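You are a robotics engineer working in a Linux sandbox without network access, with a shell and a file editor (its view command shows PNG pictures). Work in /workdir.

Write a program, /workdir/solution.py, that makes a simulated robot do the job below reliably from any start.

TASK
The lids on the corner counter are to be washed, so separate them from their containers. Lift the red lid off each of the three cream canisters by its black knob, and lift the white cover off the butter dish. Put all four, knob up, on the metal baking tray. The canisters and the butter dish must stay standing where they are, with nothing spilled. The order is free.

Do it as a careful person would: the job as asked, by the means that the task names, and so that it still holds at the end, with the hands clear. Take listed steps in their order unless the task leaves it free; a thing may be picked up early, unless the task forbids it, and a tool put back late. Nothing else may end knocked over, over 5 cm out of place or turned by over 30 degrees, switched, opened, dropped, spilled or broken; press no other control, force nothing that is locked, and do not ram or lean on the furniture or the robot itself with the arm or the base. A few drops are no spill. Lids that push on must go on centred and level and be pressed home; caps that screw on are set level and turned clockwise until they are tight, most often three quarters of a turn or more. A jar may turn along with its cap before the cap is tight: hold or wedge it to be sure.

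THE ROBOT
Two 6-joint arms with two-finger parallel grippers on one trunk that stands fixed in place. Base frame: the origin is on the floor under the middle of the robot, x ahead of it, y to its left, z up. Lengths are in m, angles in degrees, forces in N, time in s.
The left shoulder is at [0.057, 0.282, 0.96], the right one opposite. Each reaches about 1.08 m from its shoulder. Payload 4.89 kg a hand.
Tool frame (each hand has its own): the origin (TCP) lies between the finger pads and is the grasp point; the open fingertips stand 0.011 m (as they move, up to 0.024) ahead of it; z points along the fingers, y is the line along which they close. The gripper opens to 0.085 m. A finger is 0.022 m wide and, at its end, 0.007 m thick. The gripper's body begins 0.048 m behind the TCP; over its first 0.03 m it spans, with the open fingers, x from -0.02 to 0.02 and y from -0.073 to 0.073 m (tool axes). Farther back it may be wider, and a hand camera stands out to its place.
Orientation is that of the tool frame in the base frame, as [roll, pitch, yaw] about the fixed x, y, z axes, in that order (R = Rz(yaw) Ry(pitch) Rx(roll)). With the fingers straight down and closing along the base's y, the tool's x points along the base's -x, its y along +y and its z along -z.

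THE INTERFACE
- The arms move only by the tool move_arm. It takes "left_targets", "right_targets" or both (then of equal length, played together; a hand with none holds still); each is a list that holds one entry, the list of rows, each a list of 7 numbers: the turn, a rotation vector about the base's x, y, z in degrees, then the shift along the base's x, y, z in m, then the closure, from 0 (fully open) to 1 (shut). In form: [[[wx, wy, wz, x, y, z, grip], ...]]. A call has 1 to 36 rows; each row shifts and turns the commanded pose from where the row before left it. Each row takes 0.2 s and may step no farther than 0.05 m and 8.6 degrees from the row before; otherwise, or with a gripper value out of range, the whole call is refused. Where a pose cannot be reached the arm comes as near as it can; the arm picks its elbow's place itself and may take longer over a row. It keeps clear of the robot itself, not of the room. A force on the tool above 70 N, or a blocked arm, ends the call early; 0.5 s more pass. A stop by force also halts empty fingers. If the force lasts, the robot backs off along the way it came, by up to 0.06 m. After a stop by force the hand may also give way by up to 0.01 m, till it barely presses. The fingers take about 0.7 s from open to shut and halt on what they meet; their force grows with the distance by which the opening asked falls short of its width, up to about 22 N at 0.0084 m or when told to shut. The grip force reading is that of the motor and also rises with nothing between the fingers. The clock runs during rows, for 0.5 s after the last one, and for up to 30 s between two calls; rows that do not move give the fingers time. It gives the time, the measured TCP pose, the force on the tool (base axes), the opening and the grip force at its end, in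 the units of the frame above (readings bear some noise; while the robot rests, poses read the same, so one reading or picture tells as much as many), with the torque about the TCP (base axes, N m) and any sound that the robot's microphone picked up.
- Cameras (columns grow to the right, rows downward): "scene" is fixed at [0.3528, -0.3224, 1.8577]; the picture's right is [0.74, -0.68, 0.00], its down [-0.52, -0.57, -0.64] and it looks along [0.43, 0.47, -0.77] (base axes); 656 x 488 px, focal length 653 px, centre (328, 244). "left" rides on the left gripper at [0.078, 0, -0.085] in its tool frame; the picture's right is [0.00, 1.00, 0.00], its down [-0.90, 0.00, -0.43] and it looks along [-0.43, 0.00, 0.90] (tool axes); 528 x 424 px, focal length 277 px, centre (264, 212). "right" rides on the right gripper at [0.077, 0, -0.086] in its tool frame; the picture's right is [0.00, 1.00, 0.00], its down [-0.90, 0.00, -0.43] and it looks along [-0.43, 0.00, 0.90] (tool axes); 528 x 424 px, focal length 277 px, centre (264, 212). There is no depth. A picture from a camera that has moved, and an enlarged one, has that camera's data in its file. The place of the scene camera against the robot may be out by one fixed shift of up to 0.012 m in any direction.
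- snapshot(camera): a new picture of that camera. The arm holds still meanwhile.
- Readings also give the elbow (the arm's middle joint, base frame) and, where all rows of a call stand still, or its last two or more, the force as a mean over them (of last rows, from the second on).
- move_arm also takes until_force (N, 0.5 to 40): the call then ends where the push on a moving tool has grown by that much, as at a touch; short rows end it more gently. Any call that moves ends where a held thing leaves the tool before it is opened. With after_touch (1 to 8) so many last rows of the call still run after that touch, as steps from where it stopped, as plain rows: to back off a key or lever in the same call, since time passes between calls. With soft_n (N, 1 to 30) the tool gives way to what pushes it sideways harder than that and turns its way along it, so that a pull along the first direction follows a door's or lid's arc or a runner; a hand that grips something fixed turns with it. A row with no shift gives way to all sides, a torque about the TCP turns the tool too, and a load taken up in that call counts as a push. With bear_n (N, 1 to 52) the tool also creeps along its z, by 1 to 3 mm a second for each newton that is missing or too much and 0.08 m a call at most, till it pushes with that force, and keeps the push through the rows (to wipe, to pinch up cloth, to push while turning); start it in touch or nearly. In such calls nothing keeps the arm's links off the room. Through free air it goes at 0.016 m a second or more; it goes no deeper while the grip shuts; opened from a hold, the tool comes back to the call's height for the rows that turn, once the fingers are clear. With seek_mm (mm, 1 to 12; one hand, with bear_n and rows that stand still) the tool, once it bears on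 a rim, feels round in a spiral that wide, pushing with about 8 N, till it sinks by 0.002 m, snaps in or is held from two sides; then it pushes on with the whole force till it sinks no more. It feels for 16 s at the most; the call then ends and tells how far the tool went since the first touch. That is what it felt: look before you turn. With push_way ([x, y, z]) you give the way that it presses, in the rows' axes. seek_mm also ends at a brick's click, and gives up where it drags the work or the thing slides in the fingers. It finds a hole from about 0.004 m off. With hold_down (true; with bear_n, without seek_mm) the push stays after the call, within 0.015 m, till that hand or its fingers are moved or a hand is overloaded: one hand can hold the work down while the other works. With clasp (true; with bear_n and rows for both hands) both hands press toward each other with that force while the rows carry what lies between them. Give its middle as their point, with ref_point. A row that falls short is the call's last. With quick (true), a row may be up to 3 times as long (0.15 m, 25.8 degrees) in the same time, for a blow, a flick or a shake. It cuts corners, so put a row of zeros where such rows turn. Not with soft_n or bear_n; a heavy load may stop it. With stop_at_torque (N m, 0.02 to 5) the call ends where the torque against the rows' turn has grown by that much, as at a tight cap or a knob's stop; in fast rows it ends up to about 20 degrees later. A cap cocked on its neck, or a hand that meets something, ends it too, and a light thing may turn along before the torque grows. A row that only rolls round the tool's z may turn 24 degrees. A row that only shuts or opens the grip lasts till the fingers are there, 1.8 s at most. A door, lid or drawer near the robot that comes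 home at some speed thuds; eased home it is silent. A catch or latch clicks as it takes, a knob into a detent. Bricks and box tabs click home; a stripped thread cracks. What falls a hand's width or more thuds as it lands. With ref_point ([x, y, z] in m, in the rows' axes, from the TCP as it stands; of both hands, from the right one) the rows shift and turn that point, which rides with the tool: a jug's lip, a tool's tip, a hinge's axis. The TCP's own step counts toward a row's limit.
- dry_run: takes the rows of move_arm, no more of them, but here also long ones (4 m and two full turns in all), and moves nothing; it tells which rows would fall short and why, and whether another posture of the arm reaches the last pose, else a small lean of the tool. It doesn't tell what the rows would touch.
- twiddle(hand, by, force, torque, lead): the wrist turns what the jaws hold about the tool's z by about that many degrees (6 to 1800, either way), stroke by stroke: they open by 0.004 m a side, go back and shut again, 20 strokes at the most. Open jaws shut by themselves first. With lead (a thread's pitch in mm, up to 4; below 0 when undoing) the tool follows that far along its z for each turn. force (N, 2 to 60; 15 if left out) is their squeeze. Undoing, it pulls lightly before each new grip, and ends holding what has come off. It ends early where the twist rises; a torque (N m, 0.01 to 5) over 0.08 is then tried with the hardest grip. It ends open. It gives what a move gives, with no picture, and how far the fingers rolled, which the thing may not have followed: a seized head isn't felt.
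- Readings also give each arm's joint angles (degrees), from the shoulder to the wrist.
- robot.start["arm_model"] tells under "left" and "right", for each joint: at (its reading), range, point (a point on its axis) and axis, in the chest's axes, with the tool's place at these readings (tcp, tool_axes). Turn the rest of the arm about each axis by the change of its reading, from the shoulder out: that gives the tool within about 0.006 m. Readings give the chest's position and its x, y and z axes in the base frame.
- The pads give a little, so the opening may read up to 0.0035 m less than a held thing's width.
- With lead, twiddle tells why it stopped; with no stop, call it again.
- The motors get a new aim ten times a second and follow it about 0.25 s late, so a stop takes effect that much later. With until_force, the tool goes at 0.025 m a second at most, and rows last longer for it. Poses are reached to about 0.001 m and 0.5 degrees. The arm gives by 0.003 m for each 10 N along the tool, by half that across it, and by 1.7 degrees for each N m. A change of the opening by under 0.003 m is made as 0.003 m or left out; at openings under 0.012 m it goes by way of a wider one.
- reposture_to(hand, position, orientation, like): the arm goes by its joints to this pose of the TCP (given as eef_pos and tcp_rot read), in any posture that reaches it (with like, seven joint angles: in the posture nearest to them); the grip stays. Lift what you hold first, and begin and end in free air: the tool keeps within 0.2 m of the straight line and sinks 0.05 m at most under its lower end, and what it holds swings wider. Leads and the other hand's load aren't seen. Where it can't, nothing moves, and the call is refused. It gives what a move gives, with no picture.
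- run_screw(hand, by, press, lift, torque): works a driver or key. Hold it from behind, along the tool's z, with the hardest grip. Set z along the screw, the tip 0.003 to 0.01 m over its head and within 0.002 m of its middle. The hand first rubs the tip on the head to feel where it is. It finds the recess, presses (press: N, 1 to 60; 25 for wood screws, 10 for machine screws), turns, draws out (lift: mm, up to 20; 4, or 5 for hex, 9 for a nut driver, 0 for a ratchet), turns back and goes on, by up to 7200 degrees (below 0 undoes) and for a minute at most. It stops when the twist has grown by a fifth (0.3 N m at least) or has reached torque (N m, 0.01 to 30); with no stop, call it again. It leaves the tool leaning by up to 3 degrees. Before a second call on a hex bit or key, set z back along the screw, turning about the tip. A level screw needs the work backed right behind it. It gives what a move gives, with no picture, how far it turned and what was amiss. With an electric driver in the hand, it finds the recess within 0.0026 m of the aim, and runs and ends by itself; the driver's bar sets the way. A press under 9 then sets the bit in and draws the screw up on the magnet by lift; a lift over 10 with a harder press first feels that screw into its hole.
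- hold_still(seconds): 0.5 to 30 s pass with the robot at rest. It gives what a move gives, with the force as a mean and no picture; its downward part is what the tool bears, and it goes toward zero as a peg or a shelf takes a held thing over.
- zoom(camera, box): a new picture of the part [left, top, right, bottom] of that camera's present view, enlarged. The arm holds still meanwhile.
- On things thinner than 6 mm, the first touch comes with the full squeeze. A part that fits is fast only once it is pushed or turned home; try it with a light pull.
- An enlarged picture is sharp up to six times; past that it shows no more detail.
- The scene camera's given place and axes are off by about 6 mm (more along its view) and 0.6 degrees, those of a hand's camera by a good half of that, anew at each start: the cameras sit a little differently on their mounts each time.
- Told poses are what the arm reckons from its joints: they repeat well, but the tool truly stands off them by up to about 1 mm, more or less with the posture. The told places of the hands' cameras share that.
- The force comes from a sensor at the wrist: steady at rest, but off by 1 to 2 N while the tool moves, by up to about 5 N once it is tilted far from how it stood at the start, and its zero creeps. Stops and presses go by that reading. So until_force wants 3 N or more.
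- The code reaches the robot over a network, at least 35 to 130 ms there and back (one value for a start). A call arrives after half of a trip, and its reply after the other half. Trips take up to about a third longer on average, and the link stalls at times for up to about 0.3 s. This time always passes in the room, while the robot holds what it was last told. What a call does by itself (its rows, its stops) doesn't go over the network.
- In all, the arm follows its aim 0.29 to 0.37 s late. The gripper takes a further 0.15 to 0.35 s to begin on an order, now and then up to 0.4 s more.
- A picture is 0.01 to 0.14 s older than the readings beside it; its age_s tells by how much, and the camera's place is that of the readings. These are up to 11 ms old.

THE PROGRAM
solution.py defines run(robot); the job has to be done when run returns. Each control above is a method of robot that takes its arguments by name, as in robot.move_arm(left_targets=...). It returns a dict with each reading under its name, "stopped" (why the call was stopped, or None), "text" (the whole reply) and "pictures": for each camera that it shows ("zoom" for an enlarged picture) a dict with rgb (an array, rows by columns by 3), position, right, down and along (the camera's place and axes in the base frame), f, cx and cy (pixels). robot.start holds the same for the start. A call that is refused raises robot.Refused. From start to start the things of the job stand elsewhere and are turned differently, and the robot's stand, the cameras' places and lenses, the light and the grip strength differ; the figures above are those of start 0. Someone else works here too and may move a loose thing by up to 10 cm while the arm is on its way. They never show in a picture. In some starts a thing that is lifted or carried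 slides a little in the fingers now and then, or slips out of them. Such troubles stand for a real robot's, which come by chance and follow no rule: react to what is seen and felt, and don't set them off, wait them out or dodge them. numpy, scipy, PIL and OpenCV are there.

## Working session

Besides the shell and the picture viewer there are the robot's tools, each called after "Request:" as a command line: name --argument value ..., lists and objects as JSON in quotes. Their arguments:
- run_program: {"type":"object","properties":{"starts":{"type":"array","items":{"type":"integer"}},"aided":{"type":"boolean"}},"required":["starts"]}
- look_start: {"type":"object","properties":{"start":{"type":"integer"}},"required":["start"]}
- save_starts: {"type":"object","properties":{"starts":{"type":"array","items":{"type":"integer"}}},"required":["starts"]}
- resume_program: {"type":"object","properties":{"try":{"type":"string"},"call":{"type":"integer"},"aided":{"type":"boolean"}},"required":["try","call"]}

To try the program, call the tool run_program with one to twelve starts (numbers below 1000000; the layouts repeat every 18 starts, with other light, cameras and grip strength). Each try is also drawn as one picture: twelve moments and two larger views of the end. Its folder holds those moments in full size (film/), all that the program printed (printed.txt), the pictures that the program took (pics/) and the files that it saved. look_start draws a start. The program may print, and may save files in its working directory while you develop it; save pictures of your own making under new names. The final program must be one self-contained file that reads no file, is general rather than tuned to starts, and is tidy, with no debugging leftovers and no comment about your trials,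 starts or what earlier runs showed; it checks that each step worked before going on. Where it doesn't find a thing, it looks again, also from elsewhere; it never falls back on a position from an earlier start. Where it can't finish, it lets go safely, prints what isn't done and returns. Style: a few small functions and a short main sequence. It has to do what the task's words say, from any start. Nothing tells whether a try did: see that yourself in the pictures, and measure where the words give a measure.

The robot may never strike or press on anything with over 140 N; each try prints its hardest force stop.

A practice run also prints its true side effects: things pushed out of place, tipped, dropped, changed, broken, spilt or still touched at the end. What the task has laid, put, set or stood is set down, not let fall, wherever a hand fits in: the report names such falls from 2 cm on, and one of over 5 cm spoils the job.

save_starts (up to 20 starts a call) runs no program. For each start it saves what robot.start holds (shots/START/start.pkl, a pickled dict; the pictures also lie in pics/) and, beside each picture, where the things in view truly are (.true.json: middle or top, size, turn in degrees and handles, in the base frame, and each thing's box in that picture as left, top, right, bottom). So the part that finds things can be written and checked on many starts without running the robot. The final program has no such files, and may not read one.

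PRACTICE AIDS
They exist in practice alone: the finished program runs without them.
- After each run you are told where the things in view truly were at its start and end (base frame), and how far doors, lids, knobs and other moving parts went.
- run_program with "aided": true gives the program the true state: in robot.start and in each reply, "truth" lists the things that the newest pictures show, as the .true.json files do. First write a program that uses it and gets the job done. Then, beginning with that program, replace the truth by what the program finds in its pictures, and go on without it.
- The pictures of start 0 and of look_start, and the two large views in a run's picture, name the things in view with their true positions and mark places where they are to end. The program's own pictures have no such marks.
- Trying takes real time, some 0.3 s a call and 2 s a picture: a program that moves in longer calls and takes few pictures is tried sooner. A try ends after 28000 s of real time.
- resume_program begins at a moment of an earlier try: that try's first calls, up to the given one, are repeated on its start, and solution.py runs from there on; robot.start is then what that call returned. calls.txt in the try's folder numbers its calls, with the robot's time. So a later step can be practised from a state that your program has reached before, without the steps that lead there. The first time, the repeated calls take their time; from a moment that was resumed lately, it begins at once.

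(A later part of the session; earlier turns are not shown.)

```bash
cd /workdir && wc dev/final.py && cmp dev/final.py solution.py; sed -n 1,420p dev/final.py
```

```text
  681  3917 31294 dev/final.py
"""Puts the three red canister lids and the white butter cover on the baking tray, knob up.

The left arm does the work and its camera does the seeing; the right arm stays where it is.
A pose of the hand is [x, y, z, heading, tilt]: the camera is on the heading's side, and the
tilt swings the fingers from straight down toward it.
A lie of a thing is [x, y, z, yaw, lean along x, lean along y, extra radius], taken at its
knob, or else at its top.
"""
import copy
import itertools
from dataclasses import dataclass, field

import cv2
import numpy as np
from scipy.spatial.transform import Rotation

UP = np.array([0.0, 0.0, 1.0])
COUNTER_Z, COUNTER_HALF = 0.91, np.array([0.312, 0.461])
TRAY_HALF, TRAY_WALL = np.array([0.195, 0.135]), 0.018
TRAY_FLOOR, TRAY_RIM = COUNTER_Z + 0.004, COUNTER_Z + 0.018
CARRY_Z = TRAY_RIM + 0.018
ARM_BASE = np.array([0.06, 0.42, 0.96])
UPPER_ARM, FOREARM, WRIST_SIDE, WRIST_LINK, TOOL_LENGTH = 0.425, 0.392, 0.134, 0.1, 0.242
AMPLE, LEAST = 0.04, 0.004
OPEN, AJAR, SHUT = 0.0, 0.35, 1.0
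STANDOFF = 0.08
ROUNDS = 12

# Hand poses for looking: first in the base frame, then from the middle of the counter.
OVERVIEWS = [(0.53, 0.18, 1.36, 180, 0), (0.48, 0.28, 1.36, 180, 0), (0.56, 0.12, 1.33, 180, 0)]
VIEWPOINTS = [(-0.12, -0.21, 1.23, 300, 35), (-0.18, -0.08, 1.31, 160, -10), (-0.2, 0.26, 1.31, 190, -6),
              (-0.31, 0.0, 1.36, 180, 0), (-0.18, 0.0, 1.22, 240, 10), (-0.15, 0.22, 1.22, 45, 40),
              (-0.15, 0.0, 1.2, 180, -10)]
USUAL_VIEWS = 4

# Places on the tray, along and across it: three for the red lids, the last for the cover.
SPOTS = np.array([(0.02, 0.055), (-0.108, 0.053), (0.105, -0.045), (-0.075, -0.06)])

# Weights on log red, green and blue that set a thing off from what lies around it.
RED, PALE, BRIGHT, DARK, DULL, WOOD = (5, -10, 5), (-3, 0, 5), (0, 3, 4), (-4, 0, 0), (-4, 0, 2), (3, 0, -3)


class Trouble(Exception):
    """A step did not work or cannot be done safely."""


# Geometry


def dot(a, b):
    return (a * b).sum(-1)


def spin(degrees):
    c, s = np.cos(np.radians(degrees)), np.sin(np.radians(degrees))
    return np.array([[c, -s], [s, c]])


def grid(*ranges):
    return np.stack(np.meshgrid(*ranges, indexing="ij"), -1).reshape(-1, len(ranges)).astype(float)


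def tool_axes(poses):
    """The tool's x, y and z axes, as rows."""
    heading, tilt = np.radians(poses[..., 3]), np.radians(poses[..., 4:5])
    ahead = np.stack([np.cos(heading), np.sin(heading), 0 * heading], -1)
    x = ahead * np.cos(tilt) + UP * np.sin(tilt)
    z = ahead * np.sin(tilt) - UP * np.cos(tilt)
    return np.stack([x, np.cross(z, x), z], -2)


def lie_axes(lies):
    """A thing's own x, y and z axes, as rows."""
    lean = Rotation.from_rotvec(np.stack([-lies[..., 5], lies[..., 4], 0 * lies[..., 4]], -1))
    return (lean * Rotation.from_rotvec(np.radians(lies[..., 3:4]) * UP)).as_matrix().swapaxes(-1, -2)


def shifted(poses, by):
    poses = np.array(poses, float)
    poses[..., :3] += by
    return poses


def backed_off(poses, distance=STANDOFF):
    return shifted(poses, -distance * tool_axes(poses)[..., 2, :])


def stride(a, b):
    """How far two poses are apart, with a degree counted as 5 mm."""
    d = b - a
    return np.maximum(np.linalg.norm(d[..., :3], axis=-1), 0.005 * np.linalg.norm(d[..., 3:], axis=-1))


# Keeping clear


def block(xy, half, top, yaw=0.0, rounding=0.0, bottom=0.0):
    """An upright box with rounded corners that the arm must not touch."""
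    return [*xy, *spin(yaw)[:, 0], *np.subtract(half, rounding), rounding, bottom, top]


def post(xy, radius, top, bottom=0.0):
    return block(xy, (radius, radius), top, rounding=radius, bottom=bottom)


def distance_to(blocks, points):
    """From each point to the nearest block; below zero inside one."""
    def outside(a, b):
        return np.hypot(np.maximum(a, 0), np.maximum(b, 0)) + np.minimum(np.maximum(a, b), 0)

    x, y, z = np.ascontiguousarray(np.moveaxis(points, -1, 0), np.float32)
    nearest = np.ones_like(x)
    for cx, cy, c, s, hx, hy, rounding, bottom, top in np.float32(blocks):
        flat = outside(np.abs((x - cx) * c + (y - cy) * s) - hx, np.abs((y - cy) * c - (x - cx) * s) - hy)
        nearest = np.minimum(nearest, outside(flat - rounding, np.maximum(bottom - z, z - top)))
    return nearest


def arm_links(poses):
    """The arm's links as (start, end, radius, number of balls), and how far it is from its limits."""
    x, y, z = np.moveaxis(tool_axes(poses), -2, 0)
    wrist = poses[..., :3] - TOOL_LENGTH * z
    dx, dy, _ = np.moveaxis(wrist - ARM_BASE, -1, 0)
    pan = np.arctan2(dy, dx) + np.arcsin(np.minimum(WRIST_SIDE / np.hypot(dx, dy), 1))
    out = np.stack([np.cos(pan), np.sin(pan), 0 * pan], -1)
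    side = np.cross(UP, out)
    link = np.cross(z, side)
    link /= np.linalg.norm(link, axis=-1, keepdims=True) + 1e-9
    knee = wrist - WRIST_LINK * link
    reach, rise = dot(knee - ARM_BASE, out), dot(knee - ARM_BASE, UP)
    span = np.hypot(reach, rise)
    bend = np.arccos(np.clip((span**2 + UPPER_ARM**2 - FOREARM**2) / (2 * span * UPPER_ARM), -1, 1))
    lean = (np.arctan2(reach, rise) - bend)[..., None]
    elbow = ARM_BASE + UPPER_ARM * (out * np.sin(lean) + UP * np.cos(lean))
    roll = np.degrees(np.abs(np.arctan2(dot(y, link), -dot(x, link))))
    slack = np.minimum.reduce([1.5 * (UPPER_ARM + FOREARM - span), span - 0.25, 0.006 * (171 - roll),
                               0.3 * (0.9 - np.abs(dot(z, side))), 0.004 * (175 - np.abs(poses[..., 3] - 180))])
    return [(elbow - 0.147 * side, elbow - 0.027 * side, 0.058, 3), (elbow, knee + 0.127 * side, 0.04, 9),
            (knee + 0.147 * side, knee, 0.042, 5), (knee - 0.02 * link, wrist, 0.042, 4),
            (wrist - 0.02 * z, wrist + 0.14 * z, 0.042, 5)], slack


# Balls (x, y, z, radius) in the tool frame: knuckles, camera and its backside; open fingers.
PALM = np.array([(0, -0.045, -0.065, 0.025), (0, 0, -0.065, 0.025), (0, 0.045, -0.065, 0.025),
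                 (0.045, 0, -0.11, 0.028), (0.085, 0, -0.095, 0.028),
                 (-0.04, -0.015, -0.11, 0.025), (-0.04, 0.015, -0.11, 0.025)])
FINGERS = grid([0], [-0.042, 0.042], [-0.025, 0.005], [0.014])


def clearance(poses, blocks, balls=PALM):
    """The least gap between the blocks and the arm with these balls on its tool."""
    links, slack = arm_links(poses)
    centres = [np.linspace(start, end, count, axis=-2) for start, end, _, count in links]
    centres.append(poses[..., None, :3] + balls[:, :3] @ tool_axes(poses))
    radii = np.concatenate([[radius] * count for _, _, radius, count in links] + [balls[:, 3]])
    return np.minimum((distance_to(blocks, np.concatenate(centres, -2)) - radii).min(-1), slack)


def best_path(paths, spread, gaps_of, toll_of):
    """Improves on these paths by chance changes of their middle poses, and returns the cheapest."""
    rng = np.random.default_rng(0)
    shares = np.linspace(0, 1, max(7, int(stride(paths[0, 0], paths[0, -1]) / 0.05)))[:, None]
    for scale in np.geomspace(1.5, 0.15, 16):
        poses = paths[:, :-1, None] + np.diff(paths, axis=1)[:, :, None] * shares
        gaps = gaps_of(poses)
        toll = 1 + toll_of(poses) + 30 * np.maximum(1 - gaps / AMPLE, 0) ** 3
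        legs = 0.02 + stride(paths[:, :-1], paths[:, 1:]) + 0.0005 * np.abs(np.diff(paths[..., 3]))
        pick = dot(legs, toll.mean(-1)).argmin()
        best, gaps = paths[pick], gaps[pick]
        if toll[pick].max() < 1.01:
            break
        paths = np.repeat(best[None], 60, 0)
        paths[1:, 1:-1] += scale * np.array(spread) * rng.normal(size=(59, 3, 5)) * (rng.random((59, 3, 1)) < 0.6)
    if gaps.min() < min(LEAST, gaps[0, 0] - 0.002):
        raise Trouble("no clear way for the arm")
    return best[1:]


def free_path(start, goal, blocks):
    """A way for the empty hand, high above the things where it can be."""
    return best_path(np.linspace(start, goal, 5)[None], (0.05, 0.05, 0.05, 12, 8),
                     lambda poses: clearance(poses, blocks, np.vstack([PALM, FINGERS])),
                     lambda poses: 30 * np.maximum(COUNTER_Z + 0.23 - poses[..., 2], 0))


def carry_path(start, goal, blocks, load, counter):
    """A way for a held lid: off its container, down at once, then low and well over the counter."""
    def gaps_of(poses):
        return np.minimum(clearance(poses, blocks), 2 * distance_to(blocks, poses[..., None, :3] + load @ tool_axes(poses)).min(-1))

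    def toll_of(poses):
        inland = (poses[..., :2] - counter[:2]) @ spin(counter[3])[:, 0] + COUNTER_HALF[0]
        return 200 * np.minimum(np.abs(poses[..., 2] - goal[2]), 0.025) + 100 * np.maximum(0.09 - inland, 0)

    paths = np.repeat(np.linspace(start, goal, 5)[None], 25, 0)
    paths[1:, 1:3] = [[shifted(start, [*spin(way) @ (0.13, 0), 0])] for way in range(0, 360, 15)]
    paths[:, 2, 2] = goal[2]
    paths[:, 3] = (paths[:, 2] + goal) / 2
    return best_path(paths, (0.04, 0.04, 0.008, 12, 0), gaps_of, toll_of)


# Seeing


class View:
    """A picture with its camera, in which parts can be left out as unknown."""

    def __init__(self, picture, camera_shift):
        right, down, along = (np.array(picture[axis]) for axis in ("right", "down", "along"))
        self.place, self.focal = picture["position"] + camera_shift, picture["f"]
        self.matrix = np.float32([self.focal * right + (picture["cx"] - 0.5) * along,
                                  self.focal * down + (picture["cy"] - 0.5) * along, along])
        self.logs = np.log(cv2.GaussianBlur(np.float32(picture["rgb"]), (0, 0), 0.7) + 8)
        self.cues = {}

    def project(self, points):
        u, v, depth = np.moveaxis(np.float32(points - self.place) @ self.matrix.T, -1, 0)
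        return u / np.maximum(depth, 0.01), v / np.maximum(depth, 0.01)

    def sample(self, cue, points):
        if cue not in self.cues:
            self.cues[cue] = self.logs @ np.float32(cue)
        return cv2.remap(self.cues[cue], *self.project(points), cv2.INTER_LINEAR, borderValue=np.nan)

    def without(self, *bodies):
        """This view less what these convex bodies, given by their corners, cover."""
        view = copy.copy(self)
        view.logs, view.cues = self.logs.copy(), {}
        for corners in bodies:
            cv2.fillConvexPoly(view.logs, cv2.convexHull(np.int32(self.project(corners)).T.copy()), (np.nan,) * 3)
        return view


@dataclass
class Prism:
    """A part of a thing: a rounded rectangle that rises from low to high, known by a colour cue."""
    half: tuple
    rounding: float
    low: float
    high: float
    cue: tuple
    samples: int
    taper: float = 0.0
    middle: tuple = (0.0, 0.0)

    def outline(self, lies, axes, growth=0.0):
        """Points round it at the level of each lie, and the way out at each."""
        angles = np.linspace(0, 2 * np.pi, self.samples, endpoint=False) + 0.05
        ways = np.stack([np.cos(angles), np.sin(angles)], -1)
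        rim = ways / np.abs(ways).max(1, keepdims=True) * self.half
        core = np.clip(rim, np.subtract(self.rounding, self.half), np.subtract(self.half, self.rounding))
        outward = (rim - core) / np.linalg.norm(rim - core, axis=1, keepdims=True) @ axes[..., :2, :]
        points = lies[..., None, :3] + (core + self.middle) @ axes[..., :2, :]
        return points + (self.rounding + growth) * outward, outward


def match(views, shape, lies, reach=0.0):
    """For each part of a shape and each lie: how clearly its silhouette shows, from -1 to 1."""
    axes, scores = lie_axes(lies), []
    upward = axes[:, None, 2]
    for part in shape:
        points, outward = part.outline(lies, axes, lies[:, 6, None, None] * (part is shape[0]))
        total, count = 0, 0.3 * part.samples
        for view in views:
            sight = view.place - points
            near_side = dot(sight, outward)[..., None] > 0
            edge = points + np.where(near_side, part.low * upward, part.high * upward - part.taper * outward)
            pixel = np.linalg.norm(sight[:, :1], axis=-1, keepdims=True) / view.focal
            across = outward * np.maximum(reach, 1.2 * pixel)
            step = view.sample(part.cue, edge - across) - view.sample(part.cue, edge + across)
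            total, count = total + np.nansum(step / np.sqrt(1 + step**2), 1), count + np.isfinite(step).sum(1)
        scores.append(total / count)
    return np.array(scores)


def refine(views, shape, lie, spread, reach):
    """The lie near the given one that fits best, and the scores of its parts."""
    rng = np.random.default_rng(0)
    middle, root = np.zeros(7), np.eye(7)
    for turn in range(14):
        draws = middle + rng.normal(size=(240, 7)) @ root
        scores = match(views, shape, lie + draws * spread, reach * 0.7**turn).mean(0) - 0.002 * dot(draws, draws)
        best = draws[np.argsort(-scores)[:24]]
        middle, root = best.mean(0), np.linalg.cholesky(0.7 * np.cov(best.T) + 0.3 * root.T @ root).T
    lie = lie + middle * spread
    return lie, match(views, shape, lie[None])[:, 0]


def search(views, shape, lies, spread, reach, seeds=3):
    """Like refine, but from the most promising of many rough lies."""
    lies = np.pad(lies, ((0, 0), (0, 7 - lies.shape[1])))
    batches = np.array_split(lies, len(lies) // 1000 + 1)
    scores = np.concatenate([match(views, shape[:1], batch, reach)[0] for batch in batches])
    fits = []
    for _ in range(seeds):
        seed = lies[scores.argmax()]
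        scores[np.linalg.norm(lies[:, :3] - seed[:3], axis=1) < 2.5 * reach] = -1
        fits.append(refine(views, shape, seed, spread, reach / 2))
    return max(fits, key=lambda fit: fit[1].mean())


# The things


@dataclass(eq=False)
class Kind:
    """A sort of lid. Heights are from the middle of its knob."""
    name: str
    count: int
    shape: list
    foot: float
    shoulder: float
    finger_room: float
    knob_width: float
    knob_levels: np.ndarray
    yaws: np.ndarray
    spread: tuple
    least_scores: tuple


RED_LID = Kind("red lid", 3, [Prism((0.0533, 0.0533), 0.0533, -0.031, -0.0277, RED, 32),
                              Prism((0.0124, 0.0124), 0.0124, -0.006, 0.0035, DARK, 20)],
               foot=-0.038, shoulder=-0.022, finger_room=0.018, knob_width=0.027,
               knob_levels=COUNTER_Z + np.arange(0.042, 0.2, 0.017), yaws=np.zeros(1),
               spread=(0.006, 0.006, 0.008, 0, 0.07, 0.07, 0.004), least_scores=(0.55, 0.45))
COVER = Kind("white cover", 1, [Prism((0.0752, 0.0423), 0.022, -0.0657, -0.0237, BRIGHT, 48, taper=0.0026),
                                Prism((0.0113, 0.0113), 0.0113, -0.0017, 0.0033, BRIGHT, 20)],
             foot=-0.07, shoulder=-0.014, finger_room=0.011, knob_width=0.023,
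             knob_levels=COUNTER_Z + np.array([0.077]), yaws=np.arange(0, 180, 15),
             spread=(0.006, 0.006, 0.004, 6, 0.07, 0.07, 0), least_scores=(0.5, 0.4))
TRAY = [Prism(TRAY_HALF, 0.022, -0.003, -0.001, PALE, 100)]
COUNTER = [Prism(COUNTER_HALF, 0.005, -0.003, 0, WOOD, 160)]
LAMP_FOOT = [Prism((0.083, 0.105), 0.08, 0.003, 0.028, DULL, 60, middle=(0.013, 0)),
             Prism((0.005, 0.005), 0.005, 0.036, 0.04, RED, 12, middle=(-0.06, 0))]
FINGER_FACES = [Prism((0.0172, 0.0027), 0.001, 0, 0, (0, 0, 4), 32, middle=(0.0085, y)) for y in (-0.0472, 0.0472)]


@dataclass(eq=False)
class Lid:
    kind: Kind
    lie: np.ndarray

    def ring(self, level, margin=0.0):
        """Its outline at this height from the knob."""
        axes = lie_axes(self.lie)
        return self.kind.shape[0].outline(self.lie, axes, self.lie[6] + margin)[0] + level * axes[2]

    def blocks(self):
        """Its body, with whatever it lies on, and its knob."""
        body, knob = self.kind.shape
        top = self.ring(self.kind.shoulder)[:, 2].max()
        return [block(self.ring(body.low)[:, :2].mean(0), np.add(body.half, self.lie[6]), top, self.lie[3], body.rounding + self.lie[6]),
                post(self.lie[:2], knob.rounding, self.lie[2] + 0.006)]


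@dataclass
class Scene:
    counter: np.ndarray
    furniture: list
    tray: np.ndarray = None
    lids: list = field(default_factory=list)
    open_canisters: list = field(default_factory=list)

    def blocks(self, but=None):
        canisters = [post(lie[:2], RED_LID.shape[0].rounding + lie[6], lie[2]) for lie in self.open_canisters]
        return self.furniture + canisters + [part for lid in self.lids if lid is not but for part in lid.blocks()]

    def over_counter(self, step, margin, levels, yaws):
        """Rough lies all over the counter."""
        lies = grid(*(np.arange(margin - half, half - margin, step) for half in COUNTER_HALF), levels, yaws)
        lies[:, :2] = self.counter[:2] + lies[:, :2] @ spin(self.counter[3]).T
        return lies

    def missing(self):
        counts = {kind: kind.count - sum(lid.kind is kind for lid in self.lids) for kind in (RED_LID, COVER)}
        return [kind.name for kind, count in counts.items() for _ in range(count)] + ["tray"] * (self.tray is None)


def furniture(counter, lamp):
    """Counter top, walls, fridge, wall cupboard and bottles from the counter's middle; the lamp from its foot."""
    def box(origin, x0, x1, y0, y1, bottom, top, rounding=0.0):
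        middle = origin[:2] + spin(counter[3]) @ ((x0 + x1) / 2, (y0 + y1) / 2)
        return block(middle, ((x1 - x0) / 2, (y1 - y0) / 2), top, counter[3], rounding, bottom)

    return [box(counter, -0.318, 0.4, -0.5, 0.5, 0, TRAY_RIM), box(counter, -2, 1, 0.452, 1, 0, 3),
            box(counter, 0.305, 1, -1, 1, 0, 3), box(counter, -0.458, 1, -1.5, -0.462, 0, 3),
            box(counter, -0.038, 1, -0.5, 0.5, 1.385, 3), box(counter, 0.015, 0.3, 0.255, 0.46, 0, 1.12),
            box(lamp, -0.085, 0.005, -0.222, 0.313, 1.217, 1.28), box(lamp, -0.087, 0.087, -0.107, 0.107, 0, 0.96, 0.07),
            box(lamp, -0.03, 0.08, -0.055, 0.055, 0, 1.25, 0.055)]


# The hand


class Hand:
    """The left hand: where it is, where it was told to be, and how its camera is off its mount."""

    def __init__(self, robot):
        self.robot, self.grip, self.camera_shift = robot, OPEN, np.zeros(3)
        self.read(robot.start)
        self.aim = self.pose

    def read(self, reply):
        turn = Rotation.from_euler("xyz", reply["left_tcp_rot"], degrees=True).as_matrix()
        heading, tilt = np.degrees([np.arctan2(-turn[0, 1], turn[1, 1]), np.arctan2(turn[2, 0], -turn[2, 2])])
        self.pose = np.array([*reply["left_eef_pos"], heading + 180, tilt])
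        self.opening = reply["left_gripper_width"]

    def move(self, path, step=0.04, **options):
        """Goes through these poses, and tells why if it was stopped on the way."""
        poses = [self.aim]
        for goal in path:
            poses += list(np.linspace(poses[-1], goal, int(stride(poses[-1], goal) / step) + 2)[1:])
        poses = np.array(poses)
        turns = Rotation.from_matrix(tool_axes(poses).swapaxes(1, 2))
        rows = np.column_stack([(turns[1:] * turns[:-1].inv()).as_rotvec(degrees=True),
                                np.diff(poses[:, :3], axis=0), np.full(len(poses) - 1, self.grip)])
        for first in range(0, len(rows), 36):
            reply = self.robot.move_arm(left_targets=[rows[first:first + 36].tolist()], **options)
            self.read(reply)
```

```bash
cd /workdir && sed -n 420,900p dev/final.py
```

```text
            self.read(reply)
            self.aim = self.pose if reply["stopped"] else poses[min(first + 36, len(rows))]
            if reply["stopped"]:
                return reply["stopped"]
        return None

    def follow(self, path, step=0.04):
        stopped = self.move(path, step)
        if stopped or stride(self.pose, self.aim) > 0.015:
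            self.aim = self.pose
            raise Trouble(stopped or "the hand did not get where it was sent")

    def go(self, goal, blocks):
        self.grip = OPEN
        self.follow(free_path(self.aim, np.array(goal, float), blocks))

    def set_grip(self, grip):
        self.grip = grip
        self.move([self.aim])

    def picture(self):
        return self.robot.snapshot(camera="left")["pictures"]["left"]

    def view(self, picture):
        """That picture, taken here with open fingers, less the hand itself."""
        axes, bodies = tool_axes(self.pose), [grid([0.018, -0.02], [-0.085, 0.085], [-0.047, -0.07])]
        for side in (-1, 1):
            finger = grid([-0.013, 0.014], [0.04 * side, 0.053 * side], [0.012, -0.028])
            bodies.append(np.vstack([finger, grid([-0.02, 0.022], [0.022 * side, 0.07 * side], [-0.055])]))
        return View(picture, self.camera_shift @ axes).without(*(self.pose[:3] + body @ axes for body in bodies))

    def look(self):
        return self.view(self.picture())

    def calibrate(self, picture):
        """Measures the camera's place by the pale faces of the open fingers, which point down."""
        axes = tool_axes(self.pose)
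        due = np.array([*self.pose[:3] + 0.0101 * axes[0], 0, -np.pi / 2, 0, 0])
        seen, scores = search([View(picture, np.zeros(3))], FINGER_FACES, due + grid(*[np.arange(-0.012, 0.013, 0.002)] * 3, *[[0]] * 4),
                              (0.002, 0.002, 0.002, 0, 0, 0, 0), 0.002, seeds=6)
        self.camera_shift = axes @ (due - seen)[:3]
        return scores.min() > 0.45


# Finding


def find_room(hand, other_hand):
    """Calibrates the camera and finds the counter and the lamp, from high up."""
    other = post(other_hand[:2], 0.1, 3, bottom=other_hand[2] - 0.03)
    for pose in OVERVIEWS:
        hand.go(pose, [other, block((1, 0), (0.5, 1), COUNTER_Z + 0.2)])
        picture = hand.picture()
        if not hand.calibrate(picture):
            continue
        views = [hand.view(picture)]
        lies = grid(np.arange(0.68, 1.0, 0.02), np.arange(-0.05, 0.4, 0.02), [COUNTER_Z], np.arange(-20, 21, 2.5))
        counter, scores = search(views, COUNTER, lies, (0.01, 0.01, 0, 1.5, 0, 0, 0), 0.02)
        if scores[0] > 0.25:
            scene = Scene(counter, [])
            lies = scene.over_counter(0.02, 0.1, [COUNTER_Z], [counter[3]])
            lamp, _ = search(views, LAMP_FOOT, lies, (0.01, 0.01, 0, 0, 0, 0, 0), 0.02)
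            scene.furniture = furniture(counter, lamp) + [other]
            return scene
    raise Trouble("the counter was not found")


def find_things(scene, views):
    """Finds the lids and the tray afresh, and follows the open canisters."""
    scene.lids = []
    for kind in (RED_LID, COVER):
        lies = scene.over_counter(0.012, 0.03, kind.knob_levels, kind.yaws)
        for _ in range(kind.count):
            lie, scores = search(views, kind.shape, lies, kind.spread, 0.011, seeds=12 // kind.count)
            if np.any(scores < kind.least_scores):
                break
            lid = Lid(kind, lie)
            scene.lids.append(lid)
            views = [view.without(lid.ring(kind.shape[0].high, margin=0.005)) for view in views]
    lies = scene.over_counter(0.02, 0.06, [TRAY_RIM], np.arange(0, 180, 6))
    tray, scores = search(views, TRAY, lies, (0.01, 0.01, 0, 3, 0, 0, 0), 0.02)
    scene.tray = tray if scores[0] > 0.55 else None
    for lie in scene.open_canisters:
        shape = [Prism((0.051, 0.051), 0.051, COUNTER_Z - lie[2], 0, PALE, 32)]
        lies = lie + grid(*[np.arange(-0.1, 0.101, 0.01)] * 2, *[[0]] * 5)
        seen, scores = search(views, shape, lies, (0.005, 0.005, 0, 0, 0, 0, 0), 0.01, seeds=1)
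        if scores[0] > 0.45 and stride(seen, lie) > 0.012:
            lie[:] = seen


def survey(hand, scene):
    """Looks over the counter, from more places for as long as something is not found."""
    views = []
    for number, (x, y, z, heading, tilt) in enumerate(VIEWPOINTS, 1):
        place = scene.counter[:2] + spin(scene.counter[3]) @ (x, y)
        try:
            hand.go([*place, z, heading + scene.counter[3], tilt], scene.blocks())
            views.append(hand.look())
        except Trouble as trouble:
            print(f"Left out a viewpoint: {trouble}")
        if number >= USUAL_VIEWS:
            find_things(scene, views)
            if not scene.missing():
                return


# Planning


def lies_on_tray(lid, tray, spot):
    """Whether it lies flat on the tray's floor, near its spot."""
    foot = lid.ring(lid.kind.foot)
    inside = np.abs((foot[:, :2] - tray[:2]) @ spin(tray[3])).max(0) < TRAY_HALF - 0.006
    return (inside.all() and abs(foot[:, 2].mean() - TRAY_FLOOR) < 0.012 and np.hypot(*lid.lie[4:6]) < 0.1
            and np.linalg.norm(lid.lie[:2] - spot) < 0.025)


def open_jobs(scene):
    """The lids still to be moved, each with its spot; any that is in the way on the tray comes first."""
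    if scene.tray is None:
        raise Trouble("the tray was not found")
    plans = []
    for mirror, order in itertools.product(grid([1, -1], [1, -1]), itertools.permutations(range(3))):
        spots = scene.tray[:2] + (SPOTS * mirror) @ spin(scene.tray[3]).T
        turns = [3 if lid.kind is COVER else order[number] for number, lid in enumerate(scene.lids)]
        plans.append([(lid, spots[turn]) for turn, lid in sorted(zip(turns, scene.lids))])
    plan = min(plans, key=lambda jobs: sum(np.linalg.norm(lid.lie[:2] - spot) ** 0.5 for lid, spot in jobs))
    jobs = [(lid, spot) for lid, spot in plan if not lies_on_tray(lid, scene.tray, spot)]
    return sorted(jobs, key=lambda job: np.any(np.abs((job[0].lie[:2] - scene.tray[:2]) @ spin(scene.tray[3])) > TRAY_HALF + 0.04))


def roomiest_spot(scene, lid, spot):
    """The spot, moved a little where a neighbour or the tray's wall is too close."""
    level = Lid(lid.kind, np.array([0, 0, TRAY_FLOOR, scene.tray[3], 0, 0, lid.lie[6]]))
    nudges = grid(*[np.arange(-0.016, 0.017, 0.002)] * 2, [0])
    rings = level.ring(0) + [*spot, 0] + nudges[:, None]
    neighbours = [other.blocks()[0] for other in scene.lids if other is not lid]
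    floor = block(scene.tray[:2], TRAY_HALF - TRAY_WALL, 2, scene.tray[3])
    gaps = np.minimum(distance_to(neighbours, rings), -distance_to([floor], rings)).min(1)
    return spot + nudges[(np.minimum(gaps, 0.01) - 0.3 * np.linalg.norm(nudges, axis=1)).argmax(), :2]


def plan_hold(scene, lid, spot, ways):
    """Of these headings and tilts, the roomiest: the hand's poses for taking the lid and for setting it down."""
    kind, blocks, upward = lid.kind, scene.blocks(but=lid), lie_axes(lid.lie)[2]
    takes = np.pad(ways, ((0, 0), (3, 0)))
    x, y, z = np.moveaxis(tool_axes(takes), 1, 0)
    slant = np.arctan2(x @ upward, -z @ upward)
    depth = np.clip((kind.finger_room - 0.01 * np.abs(np.sin(slant))) / np.cos(slant), 0.007, 0.018)
    takes[:, :3] = lid.lie[:3] + 0.001 * x - (0.0235 - depth)[:, None] * z

    square = (scene.tray[3] - lid.lie[3]) % 180
    turns = square + np.arange(-360, 181, 180) if kind is COVER else np.arange(-180, 181, 20)
    puts = np.zeros((len(turns), len(ways), 5))
    puts[..., 3], puts[..., 4] = ways[:, 0] + turns[:, None], np.degrees(slant)
    foot = tool_axes(takes) @ (lid.lie[:3] + kind.foot * upward - takes[:, :3])[..., None]
    puts[..., :3] = [*spot, TRAY_FLOOR] - (foot * tool_axes(puts)).sum(-2)

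    gaps = np.minimum(*(np.minimum(clearance(poses, blocks), clearance(backed_off(poses), blocks)) for poses in (takes, puts)))
    bother = 1e-4 * np.abs(np.degrees(slant) - 20) + 0.03 * np.abs(y @ upward) + 2e-5 * np.abs(turns)[:, None]
    turn, way = np.unravel_index((np.minimum(gaps, AMPLE) - bother).argmax(), gaps.shape)
    if gaps[turn, way] < LEAST:
        raise Trouble(f"no room for the hand at the {kind.name}")
    return takes[way], puts[turn, way]


def plan_carry(scene, lid, take, put):
    """The way from the lift to just above the tray."""
    foot = lid.ring(lid.kind.foot)
    lowest, highest = foot[:, 2].min(), foot[:, 2].max()
    lifted = shifted(take, max(highest + 0.024, CARRY_Z) * UP - lowest * UP)
    load = (foot - take[:3]) @ tool_axes(take).T
    above = shifted(put, (CARRY_Z - TRAY_FLOOR) * UP)
    return [lifted, *carry_path(lifted, above, scene.blocks(but=lid), load, scene.counter)]


# Doing


def look_closely(hand, lid, views):
    """Measures the lid again with one more view from here."""
    views.append(hand.look())
    lie, scores = refine(views, lid.kind.shape, lid.lie, lid.kind.spread, 0.007)
    if np.any(scores < lid.kind.least_scores):
        raise Trouble(f"the {lid.kind.name} is not where it was seen")
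    lid.lie = lie


def approach(hand, scene, lid, spot):
    """Brings the open hand to just short of the knob, aiming anew after each look."""
    take, put = plan_hold(scene, lid, spot, grid(np.arange(15, 346, 5), np.arange(0, 66, 5)))
    hand.go(backed_off(take), scene.blocks())
    views = []
    for share in (0.55, 0.35):
        look_closely(hand, lid, views)
        take, put = plan_hold(scene, lid, spot, take[None, 3:])
        hand.grip = AJAR if len(views) > 1 else OPEN
        hand.follow([backed_off(take, share * STANDOFF)], step=0.02)
    return take, put


def grasp(hand, lid, take):
    hand.move([take], step=0.005, until_force=5)
    if stride(hand.pose, take) > 0.008:
        raise Trouble(f"the fingers met something short of the {lid.kind.name}'s knob")
    hand.set_grip(SHUT)
    if abs(hand.opening - lid.kind.knob_width) > 0.005:
        raise Trouble(f"the fingers did not close on the {lid.kind.name}'s knob")


def lower(hand, level):
    """Lowers the held lid until it rests; a touch well above the due level is tried once more."""
    for force in (3, 6):
        hand.move([shifted(hand.aim, (level - 0.012 - hand.aim[2]) * UP)], step=0.003, until_force=force)
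        if hand.pose[2] < level + 0.005:
            return


def transfer(hand, scene, lid, spot):
    """Takes one lid to its spot. Whatever happens, the hand ends empty and drawn back."""
    take, put = approach(hand, scene, lid, roomiest_spot(scene, lid, spot))
    try:
        foot = lid.lie[2] + lid.kind.foot
        if foot > COUNTER_Z + 0.06:
            scene.open_canisters.append(np.array([*lid.lie[:2], foot + 0.006, 0, 0, 0, lid.lie[6]]))
        path = plan_carry(scene, lid, take, put)
        grasp(hand, lid, take)
        try:
            hand.follow(path, step=0.03)
        finally:
            if hand.opening > 0.01:
                lower(hand, put[2])
    finally:
        hand.set_grip(AJAR)
        hand.move([backed_off(hand.aim)], step=0.02)


def clear_lids(hand, scene):
    """Looks, moves one lid, and looks again, until none is left. Returns what is not done."""
    setbacks = 0
    for remaining in range(ROUNDS, -1, -1):
        survey(hand, scene)
        jobs = open_jobs(scene)
        if not jobs or not remaining:
            break
        try:
            transfer(hand, scene, *jobs[setbacks // 2 % len(jobs)])
            setbacks = 0
        except Trouble as trouble:
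            print(f"Looking again: {trouble}")
            setbacks += 1
    return ([f"a {lid.kind.name} does not lie in its place on the tray" for lid, _ in jobs]
            + [f"a {name} was not found knob up" for name in scene.missing()])


def run(robot):
    hand = Hand(robot)
    try:
        undone = clear_lids(hand, find_room(hand, robot.start["right_eef_pos"]))
    except (Trouble, robot.Refused) as trouble:
        undone = [f"not all lids are known to be on the tray, as {trouble}"]
    print("Not done: " + "; ".join(undone) if undone else "All four lids lie on the tray, knob up.")
```

```bash
cd /workdir && cat dev/wrap.py; cat dev/off.py; cat dev/data.py; cat dev/t12.py; ls runs
```

```text
import pickle as _pk, builtins as _b
np.set_printoptions(suppress=True,precision=3,linewidth=250)
_T={};_LOG=[];_OPT=dict(drop=0,jolt=0)
def _log(*a):
    with open('log.txt','a') as f: _b.print(*a,file=f)
def print(*a): _log('PRINT',*a);_b.print(*a)
class _Spy:
    def __init__(s,r): s.r=r;s.start=r.start;s.Refused=r.Refused;s.note(r.start)
    def note(s,rep):
        for t in rep.get('truth',[]): _T[t['name']]=t
    def __getattr__(s,n):
        def f(**k):
            rep=getattr(s.r,n)(**k);s.note(rep)
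            if n=='move_arm' and (rep['stopped'] or 'heard' in rep or k.get('until_force')): _log('   t',rep['t'],rep['left_eef_pos'],'F',rep['left_force'],'w',rep['left_gripper_width'],k.get('until_force'),str(rep['stopped'])[:70],rep.get('heard'))
            return rep
        return f
def _err(lid):
    c=[t for n,t in _T.items() if 'lid' in n and ('butter' in n)==(lid.kind is COVER)]
    if not c: return str(lid.lie)
    t=min(c,key=lambda t:np.linalg.norm(t['handles'][0]-lid.lie[:3]))
    return f"{t['name'][:3]} {((lid.lie[:3]-t['handles'][0])*1000).round().astype(int)} lean {np.degrees(np.hypot(*lid.lie[4:6])):.0f}/{t['tilt']}"
_pic=Hand.picture
def _picture(s):
    p=_pic(s);_LOG.append(('p',dict(p),dict(_T),s.pose.copy(),s.opening,s.camera_shift.copy()));return p
Hand.picture=_picture
_ft=find_things
def find_things(scene,views):
    _LOG.append(('find',len(views),[c.copy() for c in scene.open_canisters],scene.counter));_ft(scene,views)
    tr=_T.get('baking tray')
    _log('FIND',len(views),'|'.join(_err(l) for l in scene.lids),'tray',scene.tray if scene.tray is None or not tr else ((scene.tray[:2]-tr['centre'][:2])*1000).round(),[c[:2] for c in scene.open_canisters])
_lc=look_closely
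def look_closely(hand,lid,views):
    try: _lc(hand,lid,views)
    finally: _log('  CLOSE',_err(lid),match(views,lid.kind.shape,lid.lie[None])[:,0])
_pc=plan_carry
def plan_carry(scene,lid,take,put):
    p=_pc(scene,lid,take,put);_log('  TAKE',take,'PUT',put);_OPT['path']=p;return p
_lo=lower
def lower(hand,level):
    _lo(hand,level);_log('  DOWN %.1f mm, w %.4f'%(1000*(hand.pose[2]-level),hand.opening))
_run=run
def run(robot):
    try: _run(_Spy(robot))
    finally: _pk.dump(_LOG,open('log.pkl','wb'))
import sys,time;sys.path.insert(0,'/workdir/dev')
from data import *
import final as F
np.set_printoptions(suppress=True,precision=3,linewidth=220)
class Fake(F.Hand):
    def __init__(s): s.camera_shift=np.zeros(3)
    def at(s,e): s.pose=e[3];s.e=e;return s
    def go(s,*a): pass
    def picture(s): return s.e[1]
def surveys(l):
    out=[]
    for e in l:
        if e[0]=='s0': out.append([e])
        elif e[0] in('s1','s2','s3'): out[-1].append(e)
    return out
import pickle,glob,numpy as np,cv2
from common import *
def logs(pat="00[678]"):
    out={}
    for f in sorted(glob.glob(f"/workdir/runs/{pat}_start*/log.pkl")):
        out[f.split('/')[-2]]=pickle.load(open(f,'rb'))
    return out
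def sheet(ims,cols,path,labels=None,scale=1):
    h=max(i.shape[0] for i in ims);w=max(i.shape[1] for i in ims)
    rows=(len(ims)+cols-1)//cols
    S=np.zeros((rows*h,cols*w,3),np.uint8)
    for k,i in enumerate(ims):
        if i.ndim==2: i=np.dstack([i]*3)
        i=np.ascontiguousarray(i).astype(np.uint8).copy()
        if labels: cv2.putText(i,str(labels[k]),(3,14),0,0.45,(0,255,0),1)
        S[k//cols*h:k//cols*h+i.shape[0],k%cols*w:k%cols*w+i.shape[1]]=i
    if scale!=1: S=cv2.resize(S,None,fx=scale,fy=scale,interpolation=cv2.INTER_AREA)
    Image.fromarray(S).save(path)
from off import *
FM=pickle.load(open('fmounts.pkl','rb'))
L={**logs('007'),**logs('008'),**logs('009')};rng=np.random.default_rng(0);R={}
for k,l in L.items():
  for e in l:
    if not e[0].startswith('hover'): continue
    t=e[2][e[0][6:]];kind=F.COVER if 'butter' in e[0] else F.RED_LID
    if kind is F.RED_LID and rng.random()<.6: continue
    h=Fake().at(e);h.camera_shift=FM[k];V=[h.look()]
    true=np.array([*t['handles'][0],t['yaw'],0,0,0 if kind is F.COVER else t['size'][0]/2-.054])
    for mag in (.01,.018,.026):
        d=rng.normal(size=3);g=true+[*(d/np.linalg.norm(d)*mag),rng.normal()*5*(kind is F.COVER),*rng.normal(size=2)*.04,rng.normal()*.002*(kind is F.RED_LID)]
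        for m in ('refine','search'):
            if m=='refine': lie,s=F.refine(V,kind.shape,g,kind.spread,.007)
            else: lie,s=F.search(V,kind.shape,g+F.grid(*[np.arange(-.03,.031,.005)]*3,*[[0]]*4),kind.spread,.005,seeds=4)
            ok=np.all(s>=kind.least_scores);err=np.linalg.norm(lie[:3]-true[:3])
            R.setdefault((kind.name,mag,m),[]).append((ok,ok and err>.012,err*1000 if ok else np.nan))
for k,v in sorted(R.items()): v=np.array(v);print(k,len(v),'ok',v[:,0].sum(),'wrong',v[:,1].sum(),np.nanmean(v[:,2]).round(1),np.nanmax(v[:,2]).round(1))
003_start2
004_start2
005_start0
005_start1
005_start2
006_start0
006_start1
007_start2
007_start3
007_start4
007_start5
007_start6
007_start7
008_start10
008_start11
008_start12
008_start13
008_start14
008_start15
008_start16
008_start17
008_start18
008_start26
008_start8
008_start9
009_start19
009_start20
009_start21
009_start22
009_start23
009_start24
009_start25
009_start36
010_start27
010_start37
010_start54
011_start100
011_start101
011_start102
011_start108
011_start109
011_start111
```

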